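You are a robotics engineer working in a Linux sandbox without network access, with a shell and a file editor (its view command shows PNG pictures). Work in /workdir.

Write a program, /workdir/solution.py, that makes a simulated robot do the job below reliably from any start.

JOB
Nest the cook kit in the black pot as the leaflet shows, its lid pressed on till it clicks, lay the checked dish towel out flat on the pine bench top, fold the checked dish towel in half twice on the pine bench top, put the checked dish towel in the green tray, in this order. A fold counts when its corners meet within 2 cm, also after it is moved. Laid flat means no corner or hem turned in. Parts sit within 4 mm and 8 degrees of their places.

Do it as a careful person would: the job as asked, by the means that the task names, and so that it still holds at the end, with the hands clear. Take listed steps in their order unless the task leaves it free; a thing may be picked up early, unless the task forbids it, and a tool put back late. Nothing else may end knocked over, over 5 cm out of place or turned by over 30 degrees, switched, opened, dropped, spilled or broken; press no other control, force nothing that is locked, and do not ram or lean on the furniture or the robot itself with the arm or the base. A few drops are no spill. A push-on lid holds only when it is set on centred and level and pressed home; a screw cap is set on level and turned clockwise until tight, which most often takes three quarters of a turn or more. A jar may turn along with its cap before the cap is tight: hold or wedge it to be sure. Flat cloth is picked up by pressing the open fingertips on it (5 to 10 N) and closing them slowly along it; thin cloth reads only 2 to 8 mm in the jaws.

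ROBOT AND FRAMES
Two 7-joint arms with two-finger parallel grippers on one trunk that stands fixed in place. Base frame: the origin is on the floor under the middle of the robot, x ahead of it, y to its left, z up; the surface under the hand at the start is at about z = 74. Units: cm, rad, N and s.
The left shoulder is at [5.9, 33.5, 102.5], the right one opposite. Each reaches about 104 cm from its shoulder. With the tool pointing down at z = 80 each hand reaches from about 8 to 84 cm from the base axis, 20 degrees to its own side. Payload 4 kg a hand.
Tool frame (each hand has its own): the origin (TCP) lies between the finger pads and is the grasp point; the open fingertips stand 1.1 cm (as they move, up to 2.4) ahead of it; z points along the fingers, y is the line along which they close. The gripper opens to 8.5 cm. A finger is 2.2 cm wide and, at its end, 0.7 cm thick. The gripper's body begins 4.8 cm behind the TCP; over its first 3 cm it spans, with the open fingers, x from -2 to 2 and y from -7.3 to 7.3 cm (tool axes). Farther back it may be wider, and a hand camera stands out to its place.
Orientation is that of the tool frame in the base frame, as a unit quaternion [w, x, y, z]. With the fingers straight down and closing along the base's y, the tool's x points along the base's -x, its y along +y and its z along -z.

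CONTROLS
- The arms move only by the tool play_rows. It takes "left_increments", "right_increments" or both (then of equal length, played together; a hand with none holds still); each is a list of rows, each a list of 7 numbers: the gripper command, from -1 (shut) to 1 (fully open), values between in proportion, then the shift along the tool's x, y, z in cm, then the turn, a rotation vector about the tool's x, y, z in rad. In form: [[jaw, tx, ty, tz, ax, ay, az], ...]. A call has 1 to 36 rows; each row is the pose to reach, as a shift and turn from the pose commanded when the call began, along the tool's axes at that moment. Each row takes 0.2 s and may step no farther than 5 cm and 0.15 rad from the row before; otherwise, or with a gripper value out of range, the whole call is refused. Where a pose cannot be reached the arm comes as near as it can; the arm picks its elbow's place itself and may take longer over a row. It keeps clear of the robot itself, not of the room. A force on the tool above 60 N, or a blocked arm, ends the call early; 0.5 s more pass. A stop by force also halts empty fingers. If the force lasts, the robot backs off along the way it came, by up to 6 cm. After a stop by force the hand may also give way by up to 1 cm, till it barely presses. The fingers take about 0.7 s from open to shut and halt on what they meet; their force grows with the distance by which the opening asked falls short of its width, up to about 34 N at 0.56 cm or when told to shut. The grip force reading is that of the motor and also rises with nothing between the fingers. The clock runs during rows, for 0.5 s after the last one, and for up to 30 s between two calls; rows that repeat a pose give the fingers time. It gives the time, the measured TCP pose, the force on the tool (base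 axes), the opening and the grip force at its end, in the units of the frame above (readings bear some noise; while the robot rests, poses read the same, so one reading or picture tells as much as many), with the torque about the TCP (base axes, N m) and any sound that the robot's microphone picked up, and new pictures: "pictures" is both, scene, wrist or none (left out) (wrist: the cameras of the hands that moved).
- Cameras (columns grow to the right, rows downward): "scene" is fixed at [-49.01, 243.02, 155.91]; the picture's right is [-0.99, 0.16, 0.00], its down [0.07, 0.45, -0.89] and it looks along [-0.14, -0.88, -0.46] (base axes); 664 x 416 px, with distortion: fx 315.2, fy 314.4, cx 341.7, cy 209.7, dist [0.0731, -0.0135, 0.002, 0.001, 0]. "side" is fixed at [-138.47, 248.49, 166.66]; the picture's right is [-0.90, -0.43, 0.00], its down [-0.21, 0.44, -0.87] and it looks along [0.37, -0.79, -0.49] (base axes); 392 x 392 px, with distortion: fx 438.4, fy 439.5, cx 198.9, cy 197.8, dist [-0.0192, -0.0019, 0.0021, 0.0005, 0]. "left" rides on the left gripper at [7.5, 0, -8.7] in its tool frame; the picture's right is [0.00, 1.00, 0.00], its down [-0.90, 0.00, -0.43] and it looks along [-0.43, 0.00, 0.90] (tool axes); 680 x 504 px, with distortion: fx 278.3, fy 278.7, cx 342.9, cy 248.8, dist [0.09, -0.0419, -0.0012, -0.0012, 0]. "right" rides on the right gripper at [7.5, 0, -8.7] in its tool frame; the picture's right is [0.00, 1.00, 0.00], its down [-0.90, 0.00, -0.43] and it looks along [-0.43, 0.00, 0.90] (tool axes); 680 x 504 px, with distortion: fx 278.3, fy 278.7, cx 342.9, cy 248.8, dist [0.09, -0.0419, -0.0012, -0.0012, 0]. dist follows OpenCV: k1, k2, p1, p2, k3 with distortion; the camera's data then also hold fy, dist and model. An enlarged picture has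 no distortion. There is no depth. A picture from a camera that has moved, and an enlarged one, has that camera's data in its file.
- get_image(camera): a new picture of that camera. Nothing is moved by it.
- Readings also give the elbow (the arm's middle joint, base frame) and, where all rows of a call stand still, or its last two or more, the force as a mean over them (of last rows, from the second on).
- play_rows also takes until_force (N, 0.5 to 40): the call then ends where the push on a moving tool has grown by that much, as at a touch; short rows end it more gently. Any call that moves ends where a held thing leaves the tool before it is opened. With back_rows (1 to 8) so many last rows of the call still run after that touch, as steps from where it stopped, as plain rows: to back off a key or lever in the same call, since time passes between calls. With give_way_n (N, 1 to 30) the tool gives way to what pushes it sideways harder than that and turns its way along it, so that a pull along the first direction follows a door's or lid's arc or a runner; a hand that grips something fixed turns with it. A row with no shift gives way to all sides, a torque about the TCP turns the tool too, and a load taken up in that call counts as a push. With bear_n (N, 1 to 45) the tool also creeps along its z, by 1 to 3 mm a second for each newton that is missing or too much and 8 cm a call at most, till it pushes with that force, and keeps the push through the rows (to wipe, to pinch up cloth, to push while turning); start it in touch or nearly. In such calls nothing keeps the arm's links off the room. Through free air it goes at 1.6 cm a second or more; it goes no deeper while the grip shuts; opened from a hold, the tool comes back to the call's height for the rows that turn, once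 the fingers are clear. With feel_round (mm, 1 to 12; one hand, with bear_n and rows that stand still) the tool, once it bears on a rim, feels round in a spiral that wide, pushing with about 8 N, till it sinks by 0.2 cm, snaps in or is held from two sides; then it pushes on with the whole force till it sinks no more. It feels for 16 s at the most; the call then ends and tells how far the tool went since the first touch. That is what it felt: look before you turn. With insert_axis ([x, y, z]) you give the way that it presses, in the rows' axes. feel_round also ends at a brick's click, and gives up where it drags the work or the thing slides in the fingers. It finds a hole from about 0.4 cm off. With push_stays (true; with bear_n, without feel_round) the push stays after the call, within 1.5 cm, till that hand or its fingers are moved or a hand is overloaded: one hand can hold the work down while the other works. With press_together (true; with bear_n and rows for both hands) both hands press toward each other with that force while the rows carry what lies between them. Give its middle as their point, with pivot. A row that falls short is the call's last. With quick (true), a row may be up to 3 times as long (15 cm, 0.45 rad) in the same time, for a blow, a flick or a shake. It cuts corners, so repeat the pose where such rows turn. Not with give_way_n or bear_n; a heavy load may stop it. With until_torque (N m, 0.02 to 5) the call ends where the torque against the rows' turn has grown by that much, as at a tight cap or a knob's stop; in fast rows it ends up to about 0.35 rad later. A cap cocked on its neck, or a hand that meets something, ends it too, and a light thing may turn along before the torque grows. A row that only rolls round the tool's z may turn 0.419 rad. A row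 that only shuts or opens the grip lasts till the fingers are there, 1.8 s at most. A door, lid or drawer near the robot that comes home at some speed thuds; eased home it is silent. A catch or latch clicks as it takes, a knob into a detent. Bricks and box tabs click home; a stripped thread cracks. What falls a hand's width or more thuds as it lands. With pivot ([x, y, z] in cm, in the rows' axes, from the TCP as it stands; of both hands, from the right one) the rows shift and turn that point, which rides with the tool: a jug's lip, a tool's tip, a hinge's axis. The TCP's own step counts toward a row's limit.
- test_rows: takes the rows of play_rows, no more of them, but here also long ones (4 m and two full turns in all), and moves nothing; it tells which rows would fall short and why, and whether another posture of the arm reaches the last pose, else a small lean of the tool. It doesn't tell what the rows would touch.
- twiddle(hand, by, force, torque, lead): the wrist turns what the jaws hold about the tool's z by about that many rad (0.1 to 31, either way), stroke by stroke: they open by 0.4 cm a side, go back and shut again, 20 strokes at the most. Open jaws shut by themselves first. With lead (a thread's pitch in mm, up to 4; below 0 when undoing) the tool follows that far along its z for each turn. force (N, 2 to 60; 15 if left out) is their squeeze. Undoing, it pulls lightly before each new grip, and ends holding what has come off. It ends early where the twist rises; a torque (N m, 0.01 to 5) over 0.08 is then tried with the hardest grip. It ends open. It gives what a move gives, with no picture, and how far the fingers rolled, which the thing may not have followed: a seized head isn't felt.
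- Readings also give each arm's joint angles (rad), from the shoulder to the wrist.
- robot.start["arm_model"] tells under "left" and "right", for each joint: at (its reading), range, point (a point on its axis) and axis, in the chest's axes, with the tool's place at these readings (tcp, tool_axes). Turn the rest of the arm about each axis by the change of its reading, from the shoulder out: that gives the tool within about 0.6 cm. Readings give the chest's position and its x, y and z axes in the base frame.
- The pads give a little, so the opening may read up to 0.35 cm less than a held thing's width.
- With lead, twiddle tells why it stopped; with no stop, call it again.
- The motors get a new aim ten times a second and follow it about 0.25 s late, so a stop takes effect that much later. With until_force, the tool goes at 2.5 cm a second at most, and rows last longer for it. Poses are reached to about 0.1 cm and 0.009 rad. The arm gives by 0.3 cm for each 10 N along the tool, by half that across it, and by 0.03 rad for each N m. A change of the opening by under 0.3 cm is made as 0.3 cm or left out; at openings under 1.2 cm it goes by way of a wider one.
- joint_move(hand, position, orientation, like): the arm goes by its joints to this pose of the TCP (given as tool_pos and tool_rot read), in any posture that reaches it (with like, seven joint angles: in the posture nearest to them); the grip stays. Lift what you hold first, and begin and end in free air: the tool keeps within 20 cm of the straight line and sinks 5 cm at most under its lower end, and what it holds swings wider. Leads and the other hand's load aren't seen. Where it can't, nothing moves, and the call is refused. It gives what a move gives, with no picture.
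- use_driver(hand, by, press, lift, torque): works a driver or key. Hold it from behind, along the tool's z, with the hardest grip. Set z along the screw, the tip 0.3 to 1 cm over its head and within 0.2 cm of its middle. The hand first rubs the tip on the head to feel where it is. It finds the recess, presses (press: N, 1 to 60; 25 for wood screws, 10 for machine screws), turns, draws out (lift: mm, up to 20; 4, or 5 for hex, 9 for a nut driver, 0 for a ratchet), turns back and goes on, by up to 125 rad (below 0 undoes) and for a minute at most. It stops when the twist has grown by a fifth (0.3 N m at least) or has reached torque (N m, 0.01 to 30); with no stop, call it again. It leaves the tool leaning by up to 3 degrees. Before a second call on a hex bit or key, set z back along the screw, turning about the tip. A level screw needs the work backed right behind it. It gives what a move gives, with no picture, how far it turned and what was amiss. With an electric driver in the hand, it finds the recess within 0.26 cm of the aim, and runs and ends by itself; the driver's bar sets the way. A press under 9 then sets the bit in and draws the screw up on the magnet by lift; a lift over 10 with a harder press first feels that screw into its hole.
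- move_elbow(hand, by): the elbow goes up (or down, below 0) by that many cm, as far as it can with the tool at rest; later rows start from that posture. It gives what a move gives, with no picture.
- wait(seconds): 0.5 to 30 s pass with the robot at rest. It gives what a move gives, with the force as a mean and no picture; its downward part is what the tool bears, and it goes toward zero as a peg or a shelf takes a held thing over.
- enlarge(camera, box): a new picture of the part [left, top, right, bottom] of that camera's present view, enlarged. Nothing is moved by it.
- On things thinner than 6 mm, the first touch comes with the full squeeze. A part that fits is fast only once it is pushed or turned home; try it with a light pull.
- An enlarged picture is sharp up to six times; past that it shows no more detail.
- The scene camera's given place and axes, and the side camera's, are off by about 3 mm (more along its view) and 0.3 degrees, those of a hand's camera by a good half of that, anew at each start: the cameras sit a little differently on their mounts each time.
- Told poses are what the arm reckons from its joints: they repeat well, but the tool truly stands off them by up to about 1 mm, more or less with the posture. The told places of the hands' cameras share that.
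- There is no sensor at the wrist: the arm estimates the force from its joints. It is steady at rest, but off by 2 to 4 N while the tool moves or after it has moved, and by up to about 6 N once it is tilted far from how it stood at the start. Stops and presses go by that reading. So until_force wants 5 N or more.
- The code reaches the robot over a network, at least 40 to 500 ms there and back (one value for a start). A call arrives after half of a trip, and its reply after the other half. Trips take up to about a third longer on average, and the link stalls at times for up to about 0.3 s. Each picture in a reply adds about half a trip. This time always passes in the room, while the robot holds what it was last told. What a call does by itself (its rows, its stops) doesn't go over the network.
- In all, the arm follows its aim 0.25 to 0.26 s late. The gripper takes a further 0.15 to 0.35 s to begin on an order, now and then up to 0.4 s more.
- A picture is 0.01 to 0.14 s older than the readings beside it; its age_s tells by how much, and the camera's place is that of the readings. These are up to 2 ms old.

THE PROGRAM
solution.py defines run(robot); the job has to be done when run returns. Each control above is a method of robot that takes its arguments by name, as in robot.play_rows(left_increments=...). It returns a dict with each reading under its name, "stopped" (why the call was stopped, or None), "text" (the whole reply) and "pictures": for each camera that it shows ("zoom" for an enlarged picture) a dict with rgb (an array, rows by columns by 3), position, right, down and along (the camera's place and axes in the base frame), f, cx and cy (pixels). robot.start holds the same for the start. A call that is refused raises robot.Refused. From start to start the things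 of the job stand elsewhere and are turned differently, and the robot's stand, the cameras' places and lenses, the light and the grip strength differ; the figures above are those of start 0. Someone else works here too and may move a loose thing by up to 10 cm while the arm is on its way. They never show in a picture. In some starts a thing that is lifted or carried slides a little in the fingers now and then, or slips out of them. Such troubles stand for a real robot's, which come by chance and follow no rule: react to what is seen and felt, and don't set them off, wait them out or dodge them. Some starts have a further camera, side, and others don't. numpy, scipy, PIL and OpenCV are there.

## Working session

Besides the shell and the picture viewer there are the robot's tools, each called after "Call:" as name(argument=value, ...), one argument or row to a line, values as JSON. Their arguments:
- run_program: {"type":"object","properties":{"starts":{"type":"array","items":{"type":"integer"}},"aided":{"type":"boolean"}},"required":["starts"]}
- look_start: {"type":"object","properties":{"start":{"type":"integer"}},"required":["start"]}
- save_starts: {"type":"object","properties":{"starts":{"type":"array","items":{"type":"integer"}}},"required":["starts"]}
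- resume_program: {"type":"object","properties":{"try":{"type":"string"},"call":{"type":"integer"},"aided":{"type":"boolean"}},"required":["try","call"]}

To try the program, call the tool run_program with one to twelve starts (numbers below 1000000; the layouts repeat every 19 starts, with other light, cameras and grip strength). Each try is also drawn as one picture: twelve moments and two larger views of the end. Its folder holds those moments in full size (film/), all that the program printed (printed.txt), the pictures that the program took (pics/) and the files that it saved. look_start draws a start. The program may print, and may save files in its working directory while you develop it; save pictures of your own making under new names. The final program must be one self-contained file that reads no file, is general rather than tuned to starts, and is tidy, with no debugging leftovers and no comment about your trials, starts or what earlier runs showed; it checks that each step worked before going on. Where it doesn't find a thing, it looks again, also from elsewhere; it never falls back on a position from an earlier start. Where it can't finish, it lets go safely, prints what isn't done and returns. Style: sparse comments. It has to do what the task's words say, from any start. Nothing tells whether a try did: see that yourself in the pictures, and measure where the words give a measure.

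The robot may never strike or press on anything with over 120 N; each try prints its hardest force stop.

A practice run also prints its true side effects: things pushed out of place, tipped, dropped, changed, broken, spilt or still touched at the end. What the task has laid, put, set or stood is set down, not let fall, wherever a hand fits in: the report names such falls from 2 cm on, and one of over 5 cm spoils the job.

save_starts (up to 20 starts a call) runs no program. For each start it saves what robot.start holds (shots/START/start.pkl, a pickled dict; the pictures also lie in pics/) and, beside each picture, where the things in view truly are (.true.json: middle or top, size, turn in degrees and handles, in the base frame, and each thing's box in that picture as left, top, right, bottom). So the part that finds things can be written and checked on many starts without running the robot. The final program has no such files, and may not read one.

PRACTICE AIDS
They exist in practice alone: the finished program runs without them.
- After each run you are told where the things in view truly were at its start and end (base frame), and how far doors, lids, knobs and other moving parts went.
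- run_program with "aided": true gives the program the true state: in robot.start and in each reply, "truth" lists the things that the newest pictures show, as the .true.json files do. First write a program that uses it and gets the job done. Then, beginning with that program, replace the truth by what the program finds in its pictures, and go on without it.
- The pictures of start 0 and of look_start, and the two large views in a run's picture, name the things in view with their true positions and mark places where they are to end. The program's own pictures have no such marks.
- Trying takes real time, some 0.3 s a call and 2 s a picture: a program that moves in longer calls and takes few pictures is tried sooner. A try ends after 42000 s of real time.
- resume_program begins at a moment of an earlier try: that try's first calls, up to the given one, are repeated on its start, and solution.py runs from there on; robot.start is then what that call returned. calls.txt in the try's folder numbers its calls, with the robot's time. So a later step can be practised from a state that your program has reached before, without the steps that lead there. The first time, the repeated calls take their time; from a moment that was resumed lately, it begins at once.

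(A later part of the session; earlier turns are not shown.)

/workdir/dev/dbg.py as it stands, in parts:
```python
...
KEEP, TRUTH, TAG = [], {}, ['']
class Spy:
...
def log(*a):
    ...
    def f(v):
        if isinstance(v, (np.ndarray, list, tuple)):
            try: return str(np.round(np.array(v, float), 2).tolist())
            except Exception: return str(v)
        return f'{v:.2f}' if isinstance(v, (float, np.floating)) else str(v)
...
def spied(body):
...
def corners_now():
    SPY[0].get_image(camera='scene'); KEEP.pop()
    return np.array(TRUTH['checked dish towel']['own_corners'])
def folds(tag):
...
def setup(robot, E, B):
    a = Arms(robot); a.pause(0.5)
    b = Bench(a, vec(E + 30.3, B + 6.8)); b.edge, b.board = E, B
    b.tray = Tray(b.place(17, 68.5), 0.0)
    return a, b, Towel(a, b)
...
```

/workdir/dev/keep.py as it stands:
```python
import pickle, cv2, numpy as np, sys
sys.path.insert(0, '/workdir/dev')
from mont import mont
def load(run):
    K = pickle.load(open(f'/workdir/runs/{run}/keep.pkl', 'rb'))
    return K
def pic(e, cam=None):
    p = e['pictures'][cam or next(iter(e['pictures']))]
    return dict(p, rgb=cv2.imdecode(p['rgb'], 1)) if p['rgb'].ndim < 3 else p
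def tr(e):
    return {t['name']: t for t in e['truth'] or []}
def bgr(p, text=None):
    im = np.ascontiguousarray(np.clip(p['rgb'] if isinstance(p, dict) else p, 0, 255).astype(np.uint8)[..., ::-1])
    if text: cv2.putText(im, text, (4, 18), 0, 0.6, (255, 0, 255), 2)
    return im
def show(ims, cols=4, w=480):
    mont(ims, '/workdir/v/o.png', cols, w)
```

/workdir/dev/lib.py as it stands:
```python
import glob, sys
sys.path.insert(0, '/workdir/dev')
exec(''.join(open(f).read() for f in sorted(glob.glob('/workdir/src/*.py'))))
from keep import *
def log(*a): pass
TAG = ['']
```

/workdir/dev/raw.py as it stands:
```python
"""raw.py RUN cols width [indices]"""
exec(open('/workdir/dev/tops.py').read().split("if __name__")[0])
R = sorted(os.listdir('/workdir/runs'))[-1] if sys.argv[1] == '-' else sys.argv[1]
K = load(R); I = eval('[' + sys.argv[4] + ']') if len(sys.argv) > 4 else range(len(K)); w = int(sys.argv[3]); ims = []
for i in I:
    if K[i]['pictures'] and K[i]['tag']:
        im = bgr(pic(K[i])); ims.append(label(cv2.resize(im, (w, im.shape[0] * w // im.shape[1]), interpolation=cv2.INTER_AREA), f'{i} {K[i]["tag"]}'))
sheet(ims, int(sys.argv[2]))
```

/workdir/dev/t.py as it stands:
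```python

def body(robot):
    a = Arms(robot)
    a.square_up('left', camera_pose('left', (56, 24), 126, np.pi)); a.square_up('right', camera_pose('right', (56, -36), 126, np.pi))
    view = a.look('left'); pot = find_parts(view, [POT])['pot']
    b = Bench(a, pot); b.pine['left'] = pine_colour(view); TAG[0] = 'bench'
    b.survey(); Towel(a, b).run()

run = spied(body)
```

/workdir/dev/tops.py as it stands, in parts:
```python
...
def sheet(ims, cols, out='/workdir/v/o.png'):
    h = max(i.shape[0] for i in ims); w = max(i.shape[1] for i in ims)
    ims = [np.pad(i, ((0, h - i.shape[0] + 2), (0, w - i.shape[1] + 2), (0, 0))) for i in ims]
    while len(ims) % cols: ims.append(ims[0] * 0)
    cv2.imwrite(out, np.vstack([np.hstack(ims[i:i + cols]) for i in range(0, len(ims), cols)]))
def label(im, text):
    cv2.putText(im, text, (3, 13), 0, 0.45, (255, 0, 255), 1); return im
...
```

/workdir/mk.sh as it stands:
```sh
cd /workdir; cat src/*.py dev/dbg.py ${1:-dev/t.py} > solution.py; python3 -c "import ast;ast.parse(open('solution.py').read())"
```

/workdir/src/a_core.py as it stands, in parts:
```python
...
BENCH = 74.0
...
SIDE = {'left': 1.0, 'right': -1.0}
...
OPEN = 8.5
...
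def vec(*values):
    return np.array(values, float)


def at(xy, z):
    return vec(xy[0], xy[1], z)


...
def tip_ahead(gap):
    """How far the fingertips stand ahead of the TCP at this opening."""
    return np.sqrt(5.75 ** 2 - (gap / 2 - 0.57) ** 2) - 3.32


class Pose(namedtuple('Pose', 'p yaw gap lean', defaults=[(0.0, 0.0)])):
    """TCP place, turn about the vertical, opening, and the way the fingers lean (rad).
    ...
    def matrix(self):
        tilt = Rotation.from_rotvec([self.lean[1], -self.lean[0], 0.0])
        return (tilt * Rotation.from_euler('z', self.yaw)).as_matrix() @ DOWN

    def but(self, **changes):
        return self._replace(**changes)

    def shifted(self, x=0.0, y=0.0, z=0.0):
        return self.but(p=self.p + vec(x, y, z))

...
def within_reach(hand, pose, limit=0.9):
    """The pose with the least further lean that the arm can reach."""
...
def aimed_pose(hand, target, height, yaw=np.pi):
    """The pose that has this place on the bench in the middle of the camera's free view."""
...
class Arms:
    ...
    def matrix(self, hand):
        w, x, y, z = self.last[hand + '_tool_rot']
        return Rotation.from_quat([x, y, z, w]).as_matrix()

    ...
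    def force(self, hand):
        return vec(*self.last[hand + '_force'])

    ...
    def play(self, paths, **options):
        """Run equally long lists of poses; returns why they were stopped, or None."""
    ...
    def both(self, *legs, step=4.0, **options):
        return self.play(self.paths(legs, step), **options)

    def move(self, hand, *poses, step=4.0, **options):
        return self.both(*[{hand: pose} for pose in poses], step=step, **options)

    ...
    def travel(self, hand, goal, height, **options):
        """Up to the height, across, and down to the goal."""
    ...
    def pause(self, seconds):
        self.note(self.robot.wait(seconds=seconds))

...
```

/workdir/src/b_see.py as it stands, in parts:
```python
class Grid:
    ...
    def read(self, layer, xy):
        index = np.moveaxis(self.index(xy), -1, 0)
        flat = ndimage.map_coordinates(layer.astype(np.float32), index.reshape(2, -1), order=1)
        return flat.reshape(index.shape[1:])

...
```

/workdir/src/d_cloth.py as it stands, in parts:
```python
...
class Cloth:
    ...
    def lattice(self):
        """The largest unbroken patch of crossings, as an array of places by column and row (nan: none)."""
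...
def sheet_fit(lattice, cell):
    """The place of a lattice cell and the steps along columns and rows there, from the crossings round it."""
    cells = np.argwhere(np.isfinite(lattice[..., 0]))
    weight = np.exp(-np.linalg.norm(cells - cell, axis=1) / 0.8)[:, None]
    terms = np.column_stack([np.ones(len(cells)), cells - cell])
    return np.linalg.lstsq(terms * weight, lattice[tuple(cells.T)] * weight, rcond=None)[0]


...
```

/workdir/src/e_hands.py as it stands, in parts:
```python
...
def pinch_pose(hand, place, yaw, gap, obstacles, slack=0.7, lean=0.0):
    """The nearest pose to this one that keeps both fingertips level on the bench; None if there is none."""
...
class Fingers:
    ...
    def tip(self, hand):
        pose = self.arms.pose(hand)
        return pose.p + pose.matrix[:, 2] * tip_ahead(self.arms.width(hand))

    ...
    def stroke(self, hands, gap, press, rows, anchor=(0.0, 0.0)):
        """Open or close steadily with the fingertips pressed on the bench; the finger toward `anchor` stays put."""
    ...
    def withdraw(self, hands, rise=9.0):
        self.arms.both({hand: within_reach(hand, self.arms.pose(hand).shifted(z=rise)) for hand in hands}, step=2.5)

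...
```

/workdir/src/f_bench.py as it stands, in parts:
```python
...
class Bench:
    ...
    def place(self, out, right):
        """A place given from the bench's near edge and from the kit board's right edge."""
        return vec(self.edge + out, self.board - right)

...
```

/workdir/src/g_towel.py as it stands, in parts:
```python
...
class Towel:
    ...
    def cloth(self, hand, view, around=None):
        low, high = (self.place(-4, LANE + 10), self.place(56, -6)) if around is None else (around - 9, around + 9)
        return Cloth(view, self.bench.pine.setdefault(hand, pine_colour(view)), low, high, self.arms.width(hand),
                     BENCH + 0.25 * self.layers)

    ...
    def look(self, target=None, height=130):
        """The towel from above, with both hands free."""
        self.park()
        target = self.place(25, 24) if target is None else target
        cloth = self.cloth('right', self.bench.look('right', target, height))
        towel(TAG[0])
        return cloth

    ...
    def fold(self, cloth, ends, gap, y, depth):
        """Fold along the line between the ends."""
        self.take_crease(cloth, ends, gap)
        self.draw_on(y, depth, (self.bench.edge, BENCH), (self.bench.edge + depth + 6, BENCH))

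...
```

```bash
cd /workdir && cat dev/tops.py; for r in 039 040 041 042; do echo == $r; cat runs/${r}_start101/log.txt | cut -c1-220; done
```

```text
"""Rectified views of a run's pictures: tops.py RUN [cols] [first] [last] [x0 x1 y0 y1]"""
import os
exec(open('/workdir/dev/lib.py').read())
def top(e, box=(16, 80, -55, 10), cell=0.2, marks=True):
    cam = next(iter(e['pictures'])); v = View(pic(e, cam))
    g = Grid((box[0], box[2]), (box[1], box[3]), cell)
    c, seen = v.sample(g.points(74.2)); im = bgr(c * seen[..., None])
    for p in tr(e).get('checked dish towel', {}).get('own_corners', []) if marks else []:
        i = g.index(p); cv2.circle(im, (int(i[1]), int(i[0])), 3, (0, 0, 255), 1)
    return np.ascontiguousarray(im[::-1, ::-1])
def sheet(ims, cols, out='/workdir/v/o.png'):
    h = max(i.shape[0] for i in ims); w = max(i.shape[1] for i in ims)
    ims = [np.pad(i, ((0, h - i.shape[0] + 2), (0, w - i.shape[1] + 2), (0, 0))) for i in ims]
    while len(ims) % cols: ims.append(ims[0] * 0)
    cv2.imwrite(out, np.vstack([np.hstack(ims[i:i + cols]) for i in range(0, len(ims), cols)]))
def label(im, text):
    cv2.putText(im, text, (3, 13), 0, 0.45, (255, 0, 255), 1); return im
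if __name__ == '__main__':
    A = sys.argv[1:]
    R = sorted(os.listdir('/workdir/runs'))[-1] if A[0] == '-' else A[0]
    K = load(R); lo, hi = (int(A[2]), int(A[3])) if len(A) > 3 else (0, 999)
    box = tuple(map(float, A[4:8])) if len(A) > 7 else (16, 80, -55, 10)
    cell = float(A[8]) if len(A) > 8 else 0.25
    sheet([label(top(e, box, cell), f'{i} {e["tag"]}') for i, e in enumerate(K) if lo <= i <= hi and e['tag']], int(A[1]))
== 039
[11 311s p0]   pinched l 0.64/4
[12 314s p0]   pinched l 0.44/28
[17 316s p2] RESULT 5.00 0.20 2.20 9 width 0.44 pinch dy [2.2, -2.1, -2.2, 3.0] lift dy [4.3, -3.5, -3.8, 5.2] z [0.1, 0.1, 0.7, 0.3]
[28 337s p2]   pinched l 0.40/9
[29 343s p2]   pinched l 0.40/11
[30 346s p2]   pinched l 0.36/28
[35 348s p4] RESULT 5.00 0.00 2.20 9 width 0.36 pinch dy [0.6, -1.4, -1.5, 0.7] lift dy [2.2, -3.0, -3.2, 2.3] z [0.1, 0.1, 0.8, 0.1]
[46 371s p4]   pinched l 0.36/28
[51 373s p6] RESULT 7.00 0.00 2.20 9 width 0.36 pinch dy [2.4, -1.5, -1.5, 2.8] lift dy [3.8, -3.2, -3.3, 4.2] z [0.1, 0.1, 0.7, 0.1]
[62 398s p6]   pinched l 0.72/6
[63 406s p6]   pinched l 0.48/8
[64 409s p6]   pinched l 0.40/28
[69 411s p8] RESULT 6.00 0.00 1.20 14 width 0.40 pinch dy [1.9, -2.0, -1.9, 3.2] lift dy [3.6, -2.6, -2.6, 5.4] z [0.1, 0.1, 0.7, 0.1]
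== 040
[4 287s p1] state towel 29,-40,0.1 29,-4,0.1 29,-4,0.7 29,-39,0.3 0.51 top 0.9 sides 1.0 35.6 0.9 35.2
[4 287s p1] RESULT pick gap2 5.00
[6 291s p2]   shift [0.12, 0.12] 0.95
[7 291s p3]   shift [0.29, -0.04] 0.99
[12 308s p3]   pinched l 1.12/28 r 0.36/27
[13 310s p3]   pinched l 1.12/27 r 0.36/28
[14 312s p3]   pinched l 1.12/28 r 0.36/28
[15 315s p3]   pinched l 1.12/23 r 0.36/28
[22 334s p3] RESULT laid max 15.1 [[6.9, 10.1, -1.2], [-2.2, -2.0, -1.4], [5.4, 10.9, -1.4]]
[28 346s p4] fold2 towel 24,-13,1.5 22,-15,0.1 29,-2,0.1 32,-2,0.2 0.34 top 2.6 sides 14.3 3.3 15.0 3.3
[28 346s p4] RESULT fold2 max 17.1 [[8.6, 11.3, -1.3], [-2.3, -1.9, -1.4], [5.3, 11.0, -1.4]]
[28 346s p4]   outline [24.94, 28.01]
== 041
[4 287s p1] state towel 29,-40,0.1 29,-4,0.1 29,-4,0.7 29,-39,0.3 0.51 top 0.9 sides 1.0 35.6 0.9 35.2
[4 287s p1] RESULT pick gap2 5.00
[6 291s p2]   shift [0.08, 0.12] 0.96
[7 291s p3]   shift [0.29, -0.04] 0.99
[12 307s p3]   pinched l 0.84/10 r 0.36/28
[13 309s p3]   pinched l 0.68/27 r 0.36/28
[14 312s p3]   pinched l 0.72/21 r 0.36/28
[15 314s p3]   pinched l 0.76/18 r 0.36/28
[22 326s p5] RESULT hang [[0.0, -2.5, -2.5], [-0.5, 1.4, 0.9], [0.9, 2.4, 1.4], [-0.4, -1.2, 0.3]]
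[25 333s p5]   by index [[-2.6, -2.5, 0.1], [1.1, 1.6, 0.6], [1.5, 2.4, 0.1], [-0.1, -1.4, 0.4]]
[25 333s p5] RESULT laid max 6.4 [[-1.2, -3.0, -0.2], [-3.7, -4.1, -0.5], [0.4, 0.8, -0.5]]
[31 345s p6] fold2 towel 28,-3,0.1 32,1,0.6 32,2,0.1 31,-2,0.4 0.28 top 1.9 sides 2.7 5.5 1.1 4.2
[31 345s p6]   by index [[-2.5, -2.6, 0.1], [1.1, 1.5, 0.6], [1.5, 2.4, 0.1], [-0.0, -1.4, 0.4]]
[31 345s p6] RESULT fold2 max 6.4 [[-1.1, -3.0, -0.2], [-3.6, -4.1, -0.5], [0.4, 0.9, -0.5]]
[31 345s p6]   outline [18.95, 24.13]
[33 350s p7]   tray [38.8, -67.0] [28.4, 29.2] 0.00 true [39.0, -66.6, 74.4] -90.00
[36 357s p7]   rim 0.28 23.60
[41 367s p8]   tray [38.6, -41.8] [28.4, 28.4] 0.00 true [38.8, -41.6, 74.4] -90.00
[44 372s p9] fold2 towel 28,-3,0.1 32,1,0.6 32,2,0.1 31,-2,0.4 0.28 top 1.9 sides 2.7 5.5 1.1 4.2
[44 372s p9] RESULT pick stow [4.0, 1.2, 1.0]
[46 377s p10]   shift [0.29, 0.25] 0.97
[47 377s p11]   shift [0.21, -0.46] 0.93
[52 388s p11]   pinched l 0.20/28 r 0.24/8
[53 390s p11]   pinched l 0.20/28 r 0.20/27
[59 400s p13] RESULT hang [[2.5, -9.6, -3.2], [1.7, -6.6, -3.5], [-0.9, 10.0, 3.2], [-3.3, 6.3, 3.6]]
[62 407s p13] RESULT laid bottom-top L [0.1, 4.3, -0.2] R [0.1, 3.3, -0.2]
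[68 420s p14] stow towel 25,-50,1.4 25,-47,1.1 30,-30,0.5 30,-34,0.7 0.31 top 5.2 sides 17.1 3.3 18.2 4.4
[68 420s p14] RESULT stowed bottom-top L [0.1, 4.4, -0.2] R [0.1, 3.3, -0.3]
== 042
[4 287s p1] state towel 29,-40,0.1 29,-4,0.1 29,-4,0.7 29,-39,0.3 0.51 top 0.9 sides 1.0 35.6 0.9 35.2
[5 287s p1] [[30.93, -23.21], [48.13, -23.84]] [[29.3, -40.0, 74.1], [29.4, -4.4, 74.1], [29.3, -3.8, 74.7], [29.3, -39.0, 74.3]]
[7 292s p2]   shift [0.12, 0.12] 0.95
[8 292s p3]   shift [0.29, -0.04] 0.99
[13 309s p3]   pinched l 0.36/28 r 0.64/2
[14 315s p3]   pinched l 0.36/28 r 0.44/8
[15 317s p3]   pinched l 0.36/28 r 0.36/28
[21 327s p5] RESULT hang [[-0.6, -2.3, -0.7], [-0.0, 1.0, -1.2], [1.5, 1.7, -0.7], [-0.8, -0.4, 2.5]]
[24 334s p5]   by index [[-0.8, -2.3, 0.5], [-0.8, 1.0, 0.6], [-0.3, 1.9, 0.1], [1.8, -0.6, 0.4]]
[24 334s p5] RESULT laid max 4.2 [[0.0, -3.3, -0.1], [2.6, -1.6, -0.2], [0.5, 0.9, -0.5]]
[30 346s p6] state towel 31,-5,0.5 31,-2,0.6 31,-1,0.1 34,-3,0.4 0.28 top 2.2 sides 3.9 3.3 1.1 3.4
[30 346s p6]   by index [[-1.0, -2.4, 0.5], [-0.9, 0.9, 0.6], [-0.4, 1.7, 0.1], [2.3, -0.3, 0.4]]
[30 346s p6] RESULT fold2 max 4.1 [[-0.1, -3.3, -0.1], [3.2, -1.2, -0.2], [0.5, 0.8, -0.5]]
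```

```bash
cd /workdir && cat dev/lib.py; python3 - <<'E'
exec(open('/workdir/dev/tops.py').read().split("if __name__")[0])
K=load('039_start101')
print([(i,e['tag'],list(e['pictures'])) for i,e in enumerate(K)])
ims=[label(bgr(pic(K[i])),str(i)) for i in (1,2,5,6)]
sheet(ims,2)
E
```

```text
import glob, sys
sys.path.insert(0, '/workdir/dev')
exec(''.join(open(f).read() for f in sorted(glob.glob('/workdir/src/*.py'))))
from keep import *
def log(*a): pass
TAG = ['']
[(0, '', ['right']), (1, 'x', ['zoom']), (2, 'x', ['zoom']), (3, 'x', ['zoom']), (4, 'x', ['zoom']), (5, 'x', ['zoom']), (6, 'x', ['zoom']), (7, 'x', ['zoom']), (8, 'x', ['zoom'])]
```

View /workdir/v/o.png

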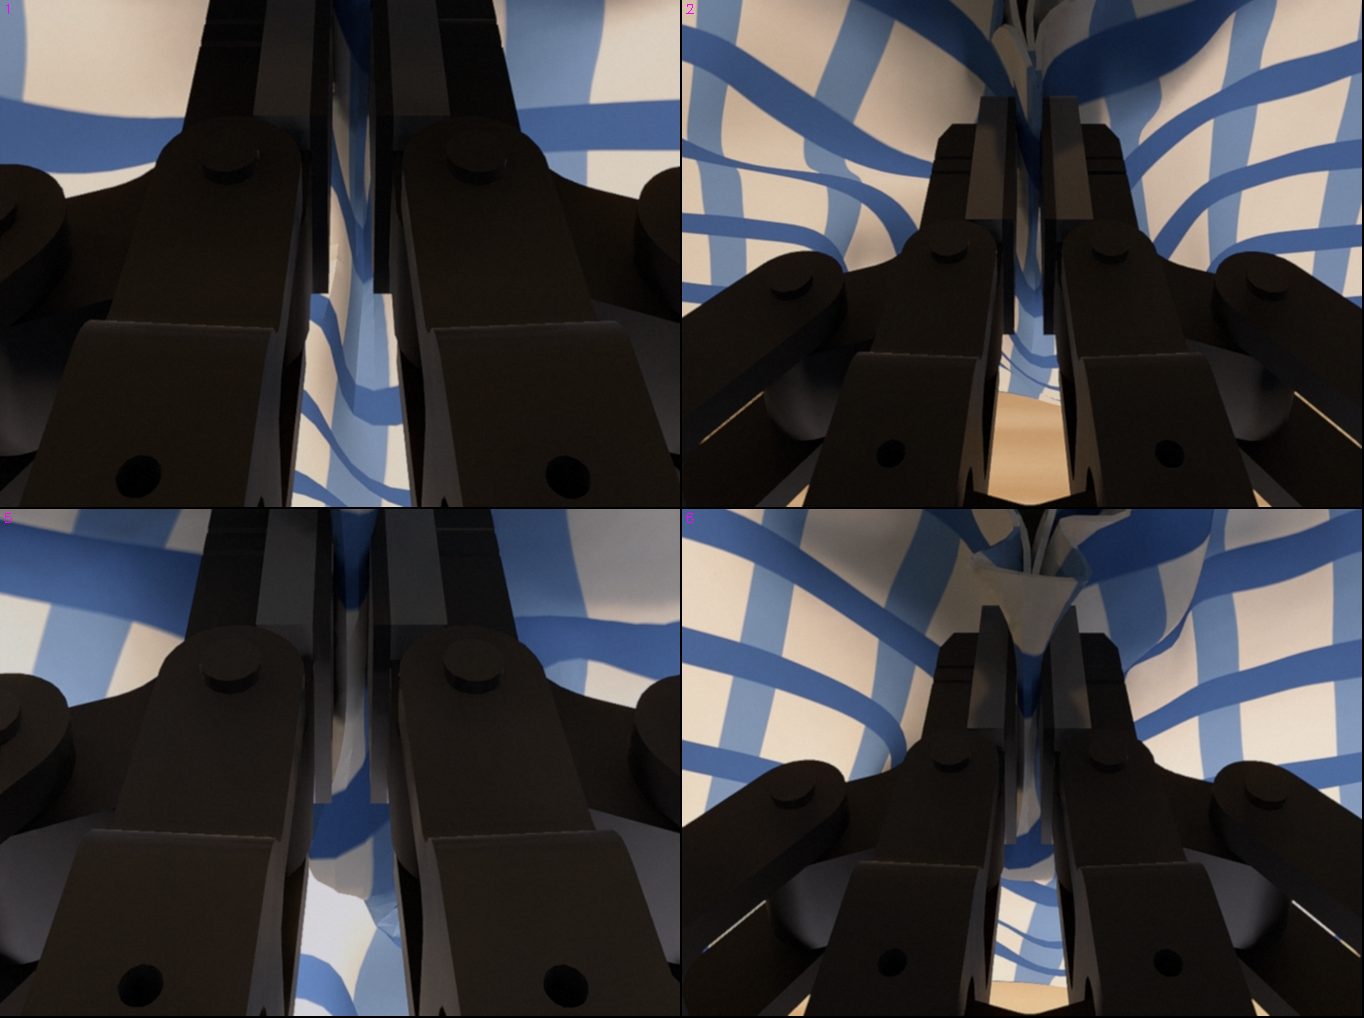

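```bash
cd /workdir && cat > dev/t_e1.py <<'E'

def body(robot):
    a, b, t = setup(robot, 21.75, 2.0); t.layers = 2; f = t.fingers
    h = 'left'
    a.travel('right', Pose(vec(45, -55, 105), np.pi, OPEN), 100)
    for press, d, inset in [(2, (2.5, 0), 12), (2, (-2.5, 0), 6), (5, (2.5, 0), 12), (5, (-2.5, 0), 6), (12, (2.5, 0), 12), (12, (-2.5, 0), 6), (4, (0, 2.5), 3)]:
        C = corners_now(); near = C[:, 0].mean(); mid = C[:, 1].mean()
        pose = pinch_pose(h, vec(near + inset, mid), np.pi, 6.0, [], 0.1, 0.0)
        a.travel(h, pose.shifted(z=2), 79)
        a.move(h, pose.shifted(z=0.3), step=0.5, until_force=8)
        a.play({h: [a.pose(h).but(gap=6.0)] * 8}, bear_n=press)
        z = f.tip(h)[2]; C0 = corners_now()
        a.move(h, a.pose(h).shifted(*d), step=0.4, bear_n=press)
        C1 = corners_now(); z1 = f.tip(h)[2]; F = a.force(h)
        a.move(h, a.pose(h).shifted(z=4))
        C2 = corners_now()
        log('RESULT', press, d, 'z', z - 74, z1 - 74, 'F', F, 'dx', (C1 - C0)[:, 0], 'dy', (C1 - C0)[:, 1], 'after', (C2 - C0)[:, 0], 'top', TRUTH['checked dish towel']['top_z'] - 74)

run = spied(body)
E
sh mk.sh dev/t_e1.py
```

```text
(no output)
```

Call:
resume_program(
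  try="038_start101",
  call=109,
  aided=true,
)

```text
start 101: the program ran to its end; ended at 363 s after 65 calls; force stops 0; side effects: camp tray was pushed out of place; picture: runs/043_start101/film.png
truly, at the start (base frame, cm): windscreen ring middle [52.2, 21.5, 77.7], turned -166.0 degrees; brass dish middle [29.2, 27.1, 75.9], turned 143.0 degrees; purple can stove middle [41.5, 24.5, 77.2], turned -90.0 degrees; orange flame cover middle [41.3, 7.5, 76.7], turned -90.0 degrees; white fuel measure middle [40.5, 16.2, 75.7], turned -90.0 degrees; billy lid middle [31.3, 10.0, 76.3], turned -90.0 degrees; checked dish towel middle [52.2, -15.7, 76.6], its own corners [[53.8, -29.5, 74.1], [48.5, -17.6, 74.1], [58.5, -6.3, 74.1], [48.2, -20.0, 77.8]], 16% lying open; pine bench top top [61.5, -20.5, 74.0], turned 90.0 degrees; camp tray top [43.7, -54.5, 74.4], turned -82.0 degrees; black billy pot middle [52.3, 8.8, 78.8], turned -90.0 degrees; cook kit board middle [42.5, 16.0, 75.0], turned -90.0 degrees
truly, at the end (base frame, cm): windscreen ring middle [52.2, 21.5, 77.7], turned -166.0 degrees; brass dish middle [29.2, 27.1, 75.9], turned 143.0 degrees; purple can stove middle [41.5, 24.5, 77.2], turned -90.0 degrees; orange flame cover middle [41.3, 7.5, 76.7], turned -90.0 degrees; white fuel measure middle [40.5, 16.2, 75.7], turned -90.0 degrees; billy lid middle [31.3, 10.0, 76.3], turned -90.0 degrees; checked dish towel middle [39.6, -20.6, 74.2], its own corners [[27.6, -37.2, 74.1], [31.3, -2.4, 74.1], [31.2, -1.8, 74.7], [27.6, -36.3, 74.2]], 50% lying open; pine bench top top [61.5, -20.5, 74.0], turned 90.0 degrees; camp tray top [39.0, -66.6, 74.4], turned -90.0 degrees; green tray middle [39.0, -66.6, 75.5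], turned -90.0 degrees; black billy pot middle [52.3, 8.8, 78.8], turned -90.0 degrees; cook kit board middle [42.5, 16.0, 75.0], turned -90.0 degrees; green camp t-shirt middle [71.1, -56.0, 77.5], its own corners (two of the hem, then the upper outer ends) [[79.2, -56.4, 74.2], [71.6, -58.3, 74.1], [69.5, -46.1, 74.1], [77.2, -63.3, 74.3]], the middle of its top edge [62.0, -50.7, 74.2], 17% lying open; spacer sleeve middle [47.5, -4.5, 44.8], turned -90.0 degrees; wind gauge board middle [53.5, -20.5, 42.5], turned -90.0 degrees; wind gauge base middle [58.0, -20.5, 45.6], turned -90.0 degrees
```

```bash
cd /workdir && cut -c1-230 runs/043_start101/log.txt
```

```text
[11 301s p0] RESULT 2 [2.5, 0.0] z 0.21 0.23 F [0.5, 0.4, 2.3] dx [1.7, 2.1, 2.1, 1.8] dy [0.5, -0.4, -0.4, 0.5] after [1.7, 2.1, 2.1, 1.8] top 1.10
[20 312s p0] RESULT 2 [-2.5, 0.0] z 0.26 0.22 F [1.8, -1.1, 3.4] dx [-1.6, -1.1, -1.1, -1.7] dy [-0.3, 0.5, 0.5, -0.4] after [-2.0, -1.1, -1.1, -2.2] top 1.20
[29 322s p0] RESULT 5 [2.5, 0.0] z 0.20 0.18 F [-1.5, -0.2, 5.0] dx [1.6, 2.0, 2.0, 1.7] dy [0.3, -0.4, -0.4, 0.4] after [1.6, 2.0, 2.0, 1.7] top 1.20
[38 332s p0] RESULT 5 [-2.5, 0.0] z 0.21 0.19 F [3.2, 0.7, 4.6] dx [-1.6, -1.7, -1.7, -1.7] dy [-0.6, 0.3, 0.3, -0.6] after [-1.7, -1.8, -1.8, -1.8] top 1.20
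[46 343s p0]    !! stopped in row 1 (left hand): the held thing left the tool; the commanded pose is now the measured one
[47 343s p0] RESULT 12 [2.5, 0.0] z 0.15 0.18 F [-1.8, -1.0, 12.7] dx [1.5, 1.9, 1.9, 1.6] dy [0.3, -0.7, -0.7, 0.3] after [1.7, 1.9, 1.9, 1.7] top 1.10
[55 353s p0]    !! stopped in row 1 (left hand): the held thing left the tool; the commanded pose is now the measured one
[56 353s p0] RESULT 12 [-2.5, 0.0] z 0.18 0.17 F [3.9, 0.0, 11.3] dx [-1.3, -1.6, -1.6, -1.3] dy [-0.8, 0.0, 0.0, -0.7] after [-1.7, -1.7, -1.7, -1.7] top 1.10
[65 363s p0] RESULT 4 [0.0, 2.5] z 0.21 0.24 F [1.0, -1.8, 2.7] dx [-1.2, 0.5, 0.5, -1.2] dy [2.8, 2.3, 2.3, 2.8] after [-1.3, 0.5, 0.5, -1.2] top 1.20
```

```bash
cd /workdir && cat > dev/t_f3.py <<'E'

def half_pinch(a, f, places, gap0, gap1, press, tilt):
    poses = {}
    for h, p in places.items():
        pose = Pose(at(p, BENCH + 0.3), -np.pi / 2 * SIDE[h], gap0, vec(tilt, -SIDE[h] * 0.2))
        poses[h] = pose.but(p=pose.p + vec(0, 0, 0.22) - pose.matrix[:, 2] * tip_ahead(gap0))
    hands = list(poses)
    a.both(*[{h: within_reach(h, p.shifted(z=r)) for h, p in poses.items()} for r in (14, 3)])
    a.both({h: p.shifted(z=0.2) for h, p in poses.items()}, step=0.5, until_force=12)
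    a.play({h: [a.pose(h).but(gap=gap0)] * 7 for h in poses}, bear_n=press)
    f.stroke(hands, gap1, press, 8, (1, 0))
    for h in hands: a.look(h)
    folds('laid')
    f.withdraw(hands)

def body(robot):
    a, b, t = setup(robot, 21.75, 2.0); t.layers = 2; f = t.fingers
    a.mount['left'] += vec(-0.37, 0.04, 0); a.mount['right'] += vec(-0.02, 0.04, 0)
    TAG[0] = 'state'; cloth = t.look(b.place(18, 22), 118); lattice = cloth.lattice()
    if lattice[4, -1, 0] < lattice[4, 0, 0]: lattice = lattice[:, ::-1]
    ends = [sheet_fit(lattice, (4, row))[0] + vec(0, OFFSET) for row in (0.05, 4.45)]
    log(ends, corners_now())
    t.fold(cloth, ends, GAP, -12.5, 19.5)
    t.layers = 4; cloth = t.look(b.place(18, 22), 118); folds('fold2')
    C = corners_now(); hem = C[:, 0].min(); y = C[:, 1].mean()
    half_pinch(a, f, {'left': vec(hem + 0.3 + 3.2, y - 2), 'right': vec(hem + 0.3 + 3.2, y - 19.5)}, 6.4, 3.2, 6, 0.04)
    t.look(b.place(18, 22), 118); folds('adjusted')

OFFSET, GAP = 1.5, 4.2
run = spied(body)
E
sh mk.sh dev/t_f3.py
```

```text
(no output)
```

Call:
resume_program(
  try="038_start101",
  call=109,
  aided=true,
)

```text
start 101: the program ran to its end; ended at 368 s after 41 calls; force stops 0; side effects: camp tray was pushed out of place; picture: runs/044_start101/film.png
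truly, at the start (base frame, cm): windscreen ring middle [52.2, 21.5, 77.7], turned -166.0 degrees; brass dish middle [29.2, 27.1, 75.9], turned 143.0 degrees; purple can stove middle [41.5, 24.5, 77.2], turned -90.0 degrees; orange flame cover middle [41.3, 7.5, 76.7], turned -90.0 degrees; white fuel measure middle [40.5, 16.2, 75.7], turned -90.0 degrees; billy lid middle [31.3, 10.0, 76.3], turned -90.0 degrees; checked dish towel middle [52.2, -15.7, 76.6], its own corners [[53.8, -29.5, 74.1], [48.5, -17.6, 74.1], [58.5, -6.3, 74.1], [48.2, -20.0, 77.8]], 16% lying open; pine bench top top [61.5, -20.5, 74.0], turned 90.0 degrees; camp tray top [43.7, -54.5, 74.4], turned -82.0 degrees; black billy pot middle [52.3, 8.8, 78.8], turned -90.0 degrees; cook kit board middle [42.5, 16.0, 75.0], turned -90.0 degrees
truly, at the end (base frame, cm): windscreen ring middle [52.2, 21.5, 77.7], turned -166.0 degrees; brass dish middle [29.2, 27.1, 75.9], turned 143.0 degrees; purple can stove middle [41.5, 24.5, 77.2], turned -90.0 degrees; orange flame cover middle [41.3, 7.5, 76.7], turned -90.0 degrees; white fuel measure middle [40.5, 16.2, 75.7], turned -90.0 degrees; billy lid middle [31.3, 10.0, 76.3], turned -90.0 degrees; checked dish towel middle [38.2, -15.7, 74.7], its own corners [[22.6, -18.4, 74.1], [25.0, -14.7, 74.1], [33.4, -2.2, 74.1], [30.1, -2.7, 74.1]], 34% lying open; pine bench top top [61.5, -20.5, 74.0], turned 90.0 degrees; camp tray top [39.0, -66.6, 74.4], turned -90.0 degrees; cook kit board middle [42.5, 16.0, 75.0], turned -90.0 degrees; black billy pot middle [52.3, 8.8, 78.8], turned -90.0 degrees
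```

```bash
cd /workdir && cut -c1-200 runs/044_start101/log.txt; python3 dev/raw.py - 3 450
```

```text
[4 287s p1] state towel 29,-40,0.1 29,-4,0.1 29,-4,0.7 29,-39,0.3 0.51 top 0.9 sides 1.0 35.6 0.9 35.2
[5 287s p1] [[30.93, -20.11], [48.13, -20.74]] [[29.3, -40.0, 74.1], [29.4, -4.4, 74.1], [29.3, -3.8, 74.7], [29.3, -39.0, 74.3]]
[7 292s p2]   shift [0.08, 0.17] 0.96
[8 292s p3]   shift [0.29, 0.0] 0.99
[13 308s p3]   pinched l 0.32/3 r 0.52/5
[14 312s p3]   pinched l 0.24/17 r 0.40/28
[18 321s p3] RESULT hang [[-0.9, -11.3, -5.0], [2.8, -3.1, -1.9], [-0.2, 7.4, 4.8], [-1.6, 6.9, 2.1]]
[21 328s p3]   by index [[-5.2, -8.8, 0.1], [-2.8, -5.2, 0.1], [5.9, 7.3, 0.1], [2.1, 6.8, 0.1]]
[21 328s p3] RESULT laid max 19.6 [[2.4, 3.6, 0.0], [11.1, 16.1, 0.0], [7.3, 15.6, 0.0]]
[27 341s p4] state towel 23,-18,0.1 25,-15,0.1 33,-2,0.1 30,-3,0.1 0.33 top 3.3 sides 17.4 4.4 15.1 3.3
[27 341s p4]   by index [[-5.1, -8.9, 0.1], [-2.9, -5.2, 0.1], [5.6, 7.3, 0.1], [2.4, 6.8, 0.1]]
[27 341s p4] RESULT fold2 max 19.5 [[2.3, 3.7, 0.0], [10.8, 16.2, 0.0], [7.5, 15.7, 0.0]]
[31 350s p4]    !! right hand out of reach, approached as far as the arm can: row 3 (row 3: joint 4 at its end (1 is at the shoulder); short by 0.6 cm and 0.035 rad)
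[36 355s p6]   by index [[-5.2, -8.9, 0.1], [-2.8, -5.2, 0.1], [5.6, 7.3, 0.1], [2.3, 6.8, 0.1]]
[36 355s p6] RESULT laid max 19.5 [[2.4, 3.7, 0.0], [10.8, 16.2, 0.0], [7.5, 15.7, 0.0]]
[41 367s p7] state towel 23,-18,0.1 25,-15,0.1 33,-2,0.1 30,-3,0.1 0.34 top 3.3 sides 17.4 4.4 15.1 3.3
[41 367s p7]   by index [[-5.2, -8.9, 0.1], [-2.8, -5.2, 0.1], [5.6, 7.3, 0.1], [2.3, 6.8, 0.1]]
[41 367s p7] RESULT adjusted max 19.5 [[2.4, 3.7, 0.0], [10.8, 16.2, 0.0], [7.5, 15.7, 0.0]]
```

View /workdir/v/o.png

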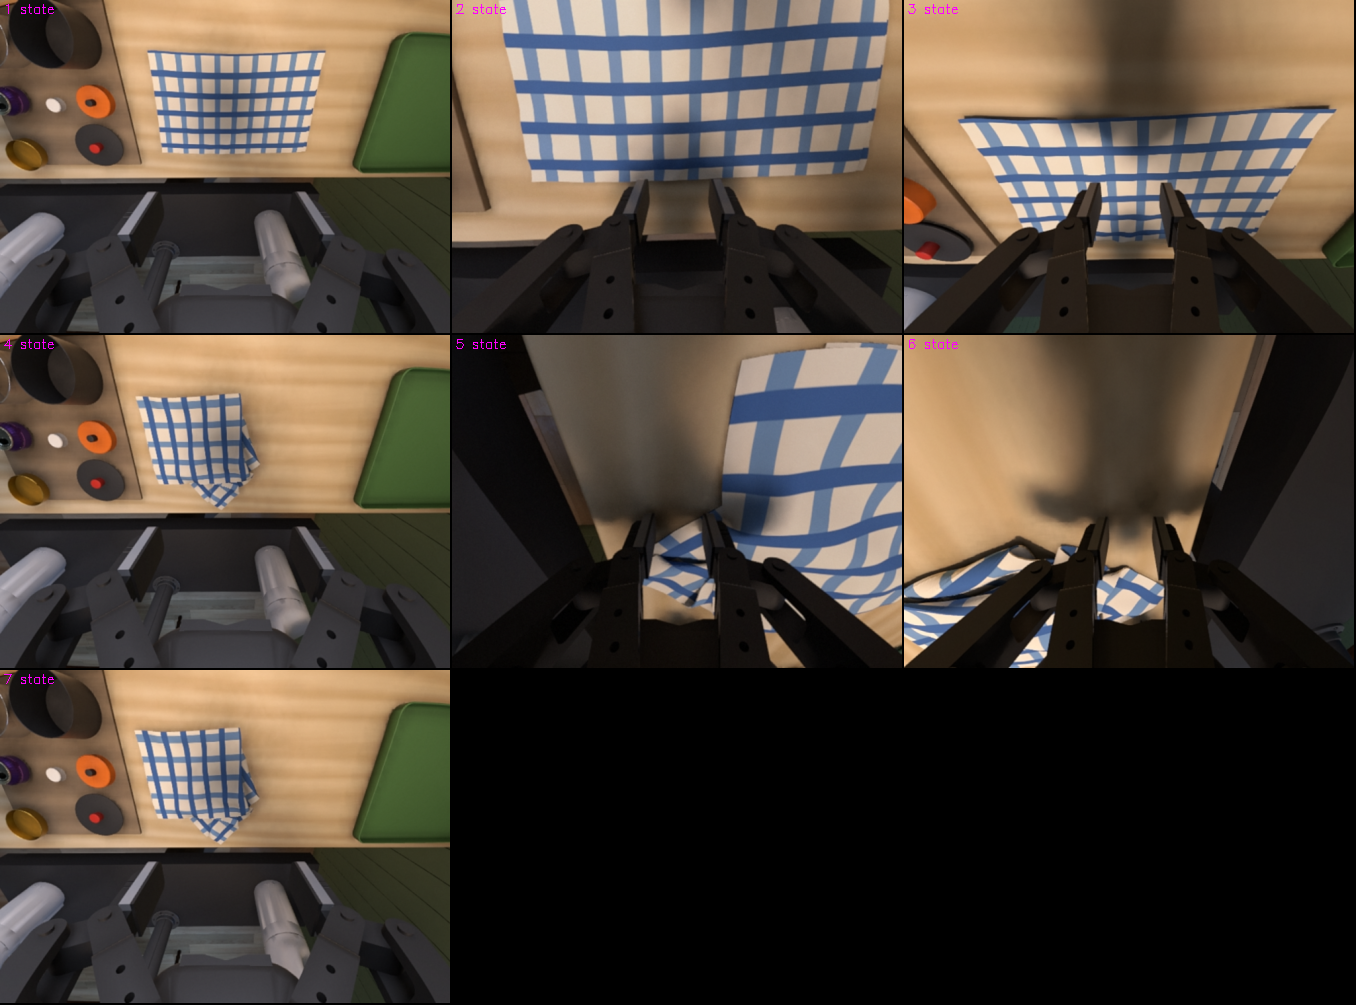

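```bash
cd /workdir && sed -i 's/OFFSET, GAP = 1.5, 4.2/OFFSET, GAP = 1.35, 8.3/' dev/t_f3.py && sh mk.sh dev/t_f3.py
```

```text
(no output)
```

Call:
resume_program(
  try="038_start101",
  call=109,
  aided=true,
)

```text
start 101: the program ran to its end; ended at 368 s after 41 calls; force stops 0; side effects: camp tray was pushed out of place; picture: runs/045_start101/film.png
truly, at the start (base frame, cm): windscreen ring middle [52.2, 21.5, 77.7], turned -166.0 degrees; brass dish middle [29.2, 27.1, 75.9], turned 143.0 degrees; purple can stove middle [41.5, 24.5, 77.2], turned -90.0 degrees; orange flame cover middle [41.3, 7.5, 76.7], turned -90.0 degrees; white fuel measure middle [40.5, 16.2, 75.7], turned -90.0 degrees; billy lid middle [31.3, 10.0, 76.3], turned -90.0 degrees; checked dish towel middle [52.2, -15.7, 76.6], its own corners [[53.8, -29.5, 74.1], [48.5, -17.6, 74.1], [58.5, -6.3, 74.1], [48.2, -20.0, 77.8]], 16% lying open; pine bench top top [61.5, -20.5, 74.0], turned 90.0 degrees; camp tray top [43.7, -54.5, 74.4], turned -82.0 degrees; black billy pot middle [52.3, 8.8, 78.8], turned -90.0 degrees; cook kit board middle [42.5, 16.0, 75.0], turned -90.0 degrees
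truly, at the end (base frame, cm): windscreen ring middle [52.2, 21.5, 77.7], turned -166.0 degrees; brass dish middle [29.2, 27.1, 75.9], turned 143.0 degrees; purple can stove middle [41.5, 24.5, 77.2], turned -90.0 degrees; orange flame cover middle [41.3, 7.5, 76.7], turned -90.0 degrees; white fuel measure middle [40.5, 16.2, 75.7], turned -90.0 degrees; billy lid middle [31.3, 10.0, 76.3], turned -90.0 degrees; checked dish towel middle [43.7, -11.8, 74.4], its own corners [[33.1, -2.7, 74.1], [38.0, -0.8, 74.4], [39.4, 0.1, 74.1], [34.3, -2.0, 74.2]], 29% lying open; pine bench top top [61.5, -20.5, 74.0], turned 90.0 degrees; camp tray top [39.0, -66.6, 74.4], turned -90.0 degrees; cook kit board middle [42.5, 16.0, 75.0], turned -90.0 degrees; black billy pot middle [52.3, 8.8, 78.8], turned -90.0 degrees
```

```bash
cd /workdir && cut -c1-200 runs/045_start101/log.txt | tail -n +5; python3 dev/raw.py - 2 560 4,5,6,7
```

```text
[13 308s p3]   pinched l 0.72/3 r 0.40/24
[14 311s p3]   pinched l 0.52/28 r 0.40/23
[18 320s p3] RESULT hang [[-0.3, -1.0, -2.8], [-0.4, 0.6, 1.8], [1.4, 0.9, 2.0], [-0.8, -0.4, -1.0]]
[21 328s p3]   by index [[-3.5, -1.2, 0.1], [1.9, 0.4, 0.4], [3.3, 1.4, 0.1], [-1.8, -0.6, 0.1]]
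[21 328s p3] RESULT laid max 7.3 [[-5.4, -1.7, -0.3], [1.4, 1.0, -0.3], [-3.7, -1.1, -0.3]]
[27 341s p4] state towel 33,-2,0.1 38,-1,0.4 39,0,0.1 34,-2,0.1 0.30 top 3.2 sides 1.7 5.7 1.6 5.5
[27 341s p4]   by index [[-3.4, -1.2, 0.1], [2.0, 0.5, 0.4], [3.3, 1.4, 0.1], [-1.8, -0.6, 0.1]]
[27 341s p4] RESULT fold2 max 7.2 [[-5.4, -1.7, -0.3], [1.3, 0.9, -0.3], [-3.8, -1.1, -0.3]]
[36 355s p6]   by index [[-2.2, -1.2, 0.1], [0.8, 0.5, 0.2], [2.1, 1.4, 0.1], [-0.8, -0.6, 0.2]]
[36 355s p6] RESULT laid max 5.0 [[-1.6, -1.1, 0.0], [-3.0, -1.6, -0.1], [1.3, 0.9, -0.1]]
[41 368s p7] state towel 33,-3,0.1 38,-1,0.4 39,0,0.1 34,-2,0.2 0.29 top 3.2 sides 1.4 5.3 1.7 5.5
[41 368s p7]   by index [[-3.1, -1.4, 0.1], [1.8, 0.6, 0.4], [3.2, 1.5, 0.1], [-1.9, -0.6, 0.2]]
[41 368s p7] RESULT adjusted max 6.9 [[-3.7, -1.2, -0.2], [-4.9, -1.9, -0.3], [1.4, 0.9, -0.3]]
```

View /workdir/v/o.png

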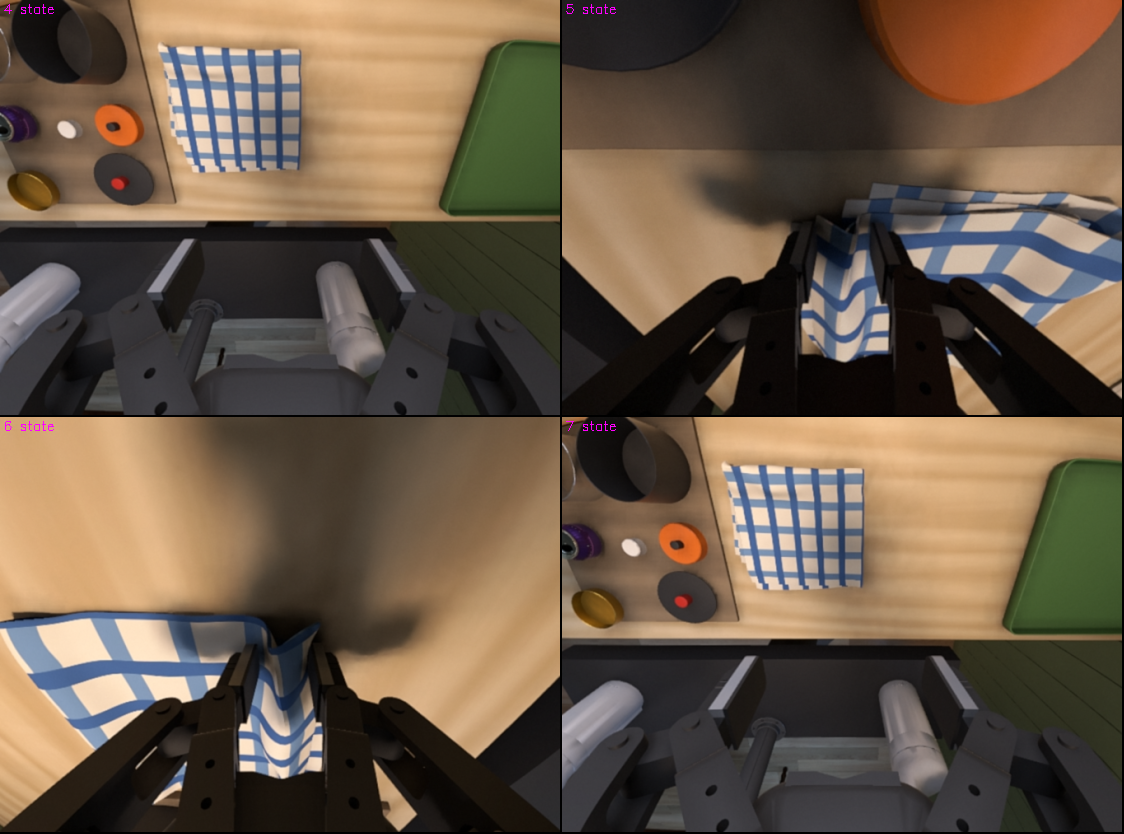

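```bash
cd /workdir && cat > dev/t_e2.py <<'E'

def body(robot):
    a, b, t = setup(robot, 21.75, 2.0); t.layers = 2; f = t.fingers
    h = 'left'
    a.travel('right', Pose(vec(45, -60, 105), np.pi, OPEN), 100)
    C = corners_now(); near = C[:, 0].mean(); mid = C[:, 1].mean()
    pose = pinch_pose(h, vec(near + 10.9, mid), np.pi / 2, 8.0, [], 0.0, 0.0)
    a.travel(h, pose.shifted(z=2), 82)
    a.move(h, pose.shifted(z=0.3), step=0.5, until_force=8)
    a.play({h: [a.pose(h).but(gap=8.0)] * 8}, bear_n=6)
    p = a.pose(h)
    a.move(h, p.but(yaw=p.yaw + np.pi / 2), bear_n=6)
    log('turned', corners_now(), f.tip(h))
    for i in range(18):
        a.move(h, a.pose(h).shifted(x=-0.6), step=0.3); a.pause(0.5)
        C = corners_now(); k = np.argsort(C[:, 0])
        log('RESULT', f.tip(h)[0], C[k[:2]] - vec(0, 0, 74), C[k[2:], 0])
    a.travel('right', aimed_pose('right', vec(24, -30), 100), 100); TAG[0] = 'x'; a.look('right')

run = spied(body)
E
sh mk.sh dev/t_e2.py
```

```text
(no output)
```

Call:
resume_program(
  try="038_start101",
  call=109,
  aided=true,
)

```text
start 101: the program ran to its end; ended at 357 s after 64 calls; force stops 0; side effects: camp tray was pushed out of place; camp towel is still touched; picture: runs/046_start101/film.png
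truly, at the start (base frame, cm): windscreen ring middle [52.2, 21.5, 77.7], turned -166.0 degrees; brass dish middle [29.2, 27.1, 75.9], turned 143.0 degrees; purple can stove middle [41.5, 24.5, 77.2], turned -90.0 degrees; orange flame cover middle [41.3, 7.5, 76.7], turned -90.0 degrees; white fuel measure middle [40.5, 16.2, 75.7], turned -90.0 degrees; billy lid middle [31.3, 10.0, 76.3], turned -90.0 degrees; checked dish towel middle [52.2, -15.7, 76.6], its own corners [[53.8, -29.5, 74.1], [48.5, -17.6, 74.1], [58.5, -6.3, 74.1], [48.2, -20.0, 77.8]], 16% lying open; pine bench top top [61.5, -20.5, 74.0], turned 90.0 degrees; camp tray top [43.7, -54.5, 74.4], turned -82.0 degrees; black billy pot middle [52.3, 8.8, 78.8], turned -90.0 degrees; cook kit board middle [42.5, 16.0, 75.0], turned -90.0 degrees
truly, at the end (base frame, cm): windscreen ring middle [52.2, 21.5, 77.7], turned -166.0 degrees; brass dish middle [29.2, 27.1, 75.9], turned 143.0 degrees; purple can stove middle [41.5, 24.5, 77.2], turned -90.0 degrees; orange flame cover middle [41.3, 7.5, 76.7], turned -90.0 degrees; white fuel measure middle [40.5, 16.2, 75.7], turned -90.0 degrees; billy lid middle [31.3, 10.0, 76.3], turned -90.0 degrees; checked dish towel middle [30.9, -22.8, 73.0], its own corners [[46.9, -34.3, 74.1], [21.7, -31.3, 65.2], [20.2, -31.9, 64.8], [45.9, -34.2, 74.3]], 39% lying open; pine bench top top [61.5, -20.5, 74.0], turned 90.0 degrees; camp tray top [39.0, -66.6, 74.4], turned -90.0 degrees; black billy pot middle [52.3, 8.8, 78.8], turned -90.0 degrees; spacer sleeve middle [47.5, -4.5, 44.8], turned -90.0 degrees; cook kit board middle [42.5, 16.0, 75.0], turned -90.0 degrees; wind gauge board middle [53.5, -20.5, 42.5], turned -90.0 degrees; wind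 gauge base middle [58.0, -20.5, 45.6], turned -90.0 degrees
```

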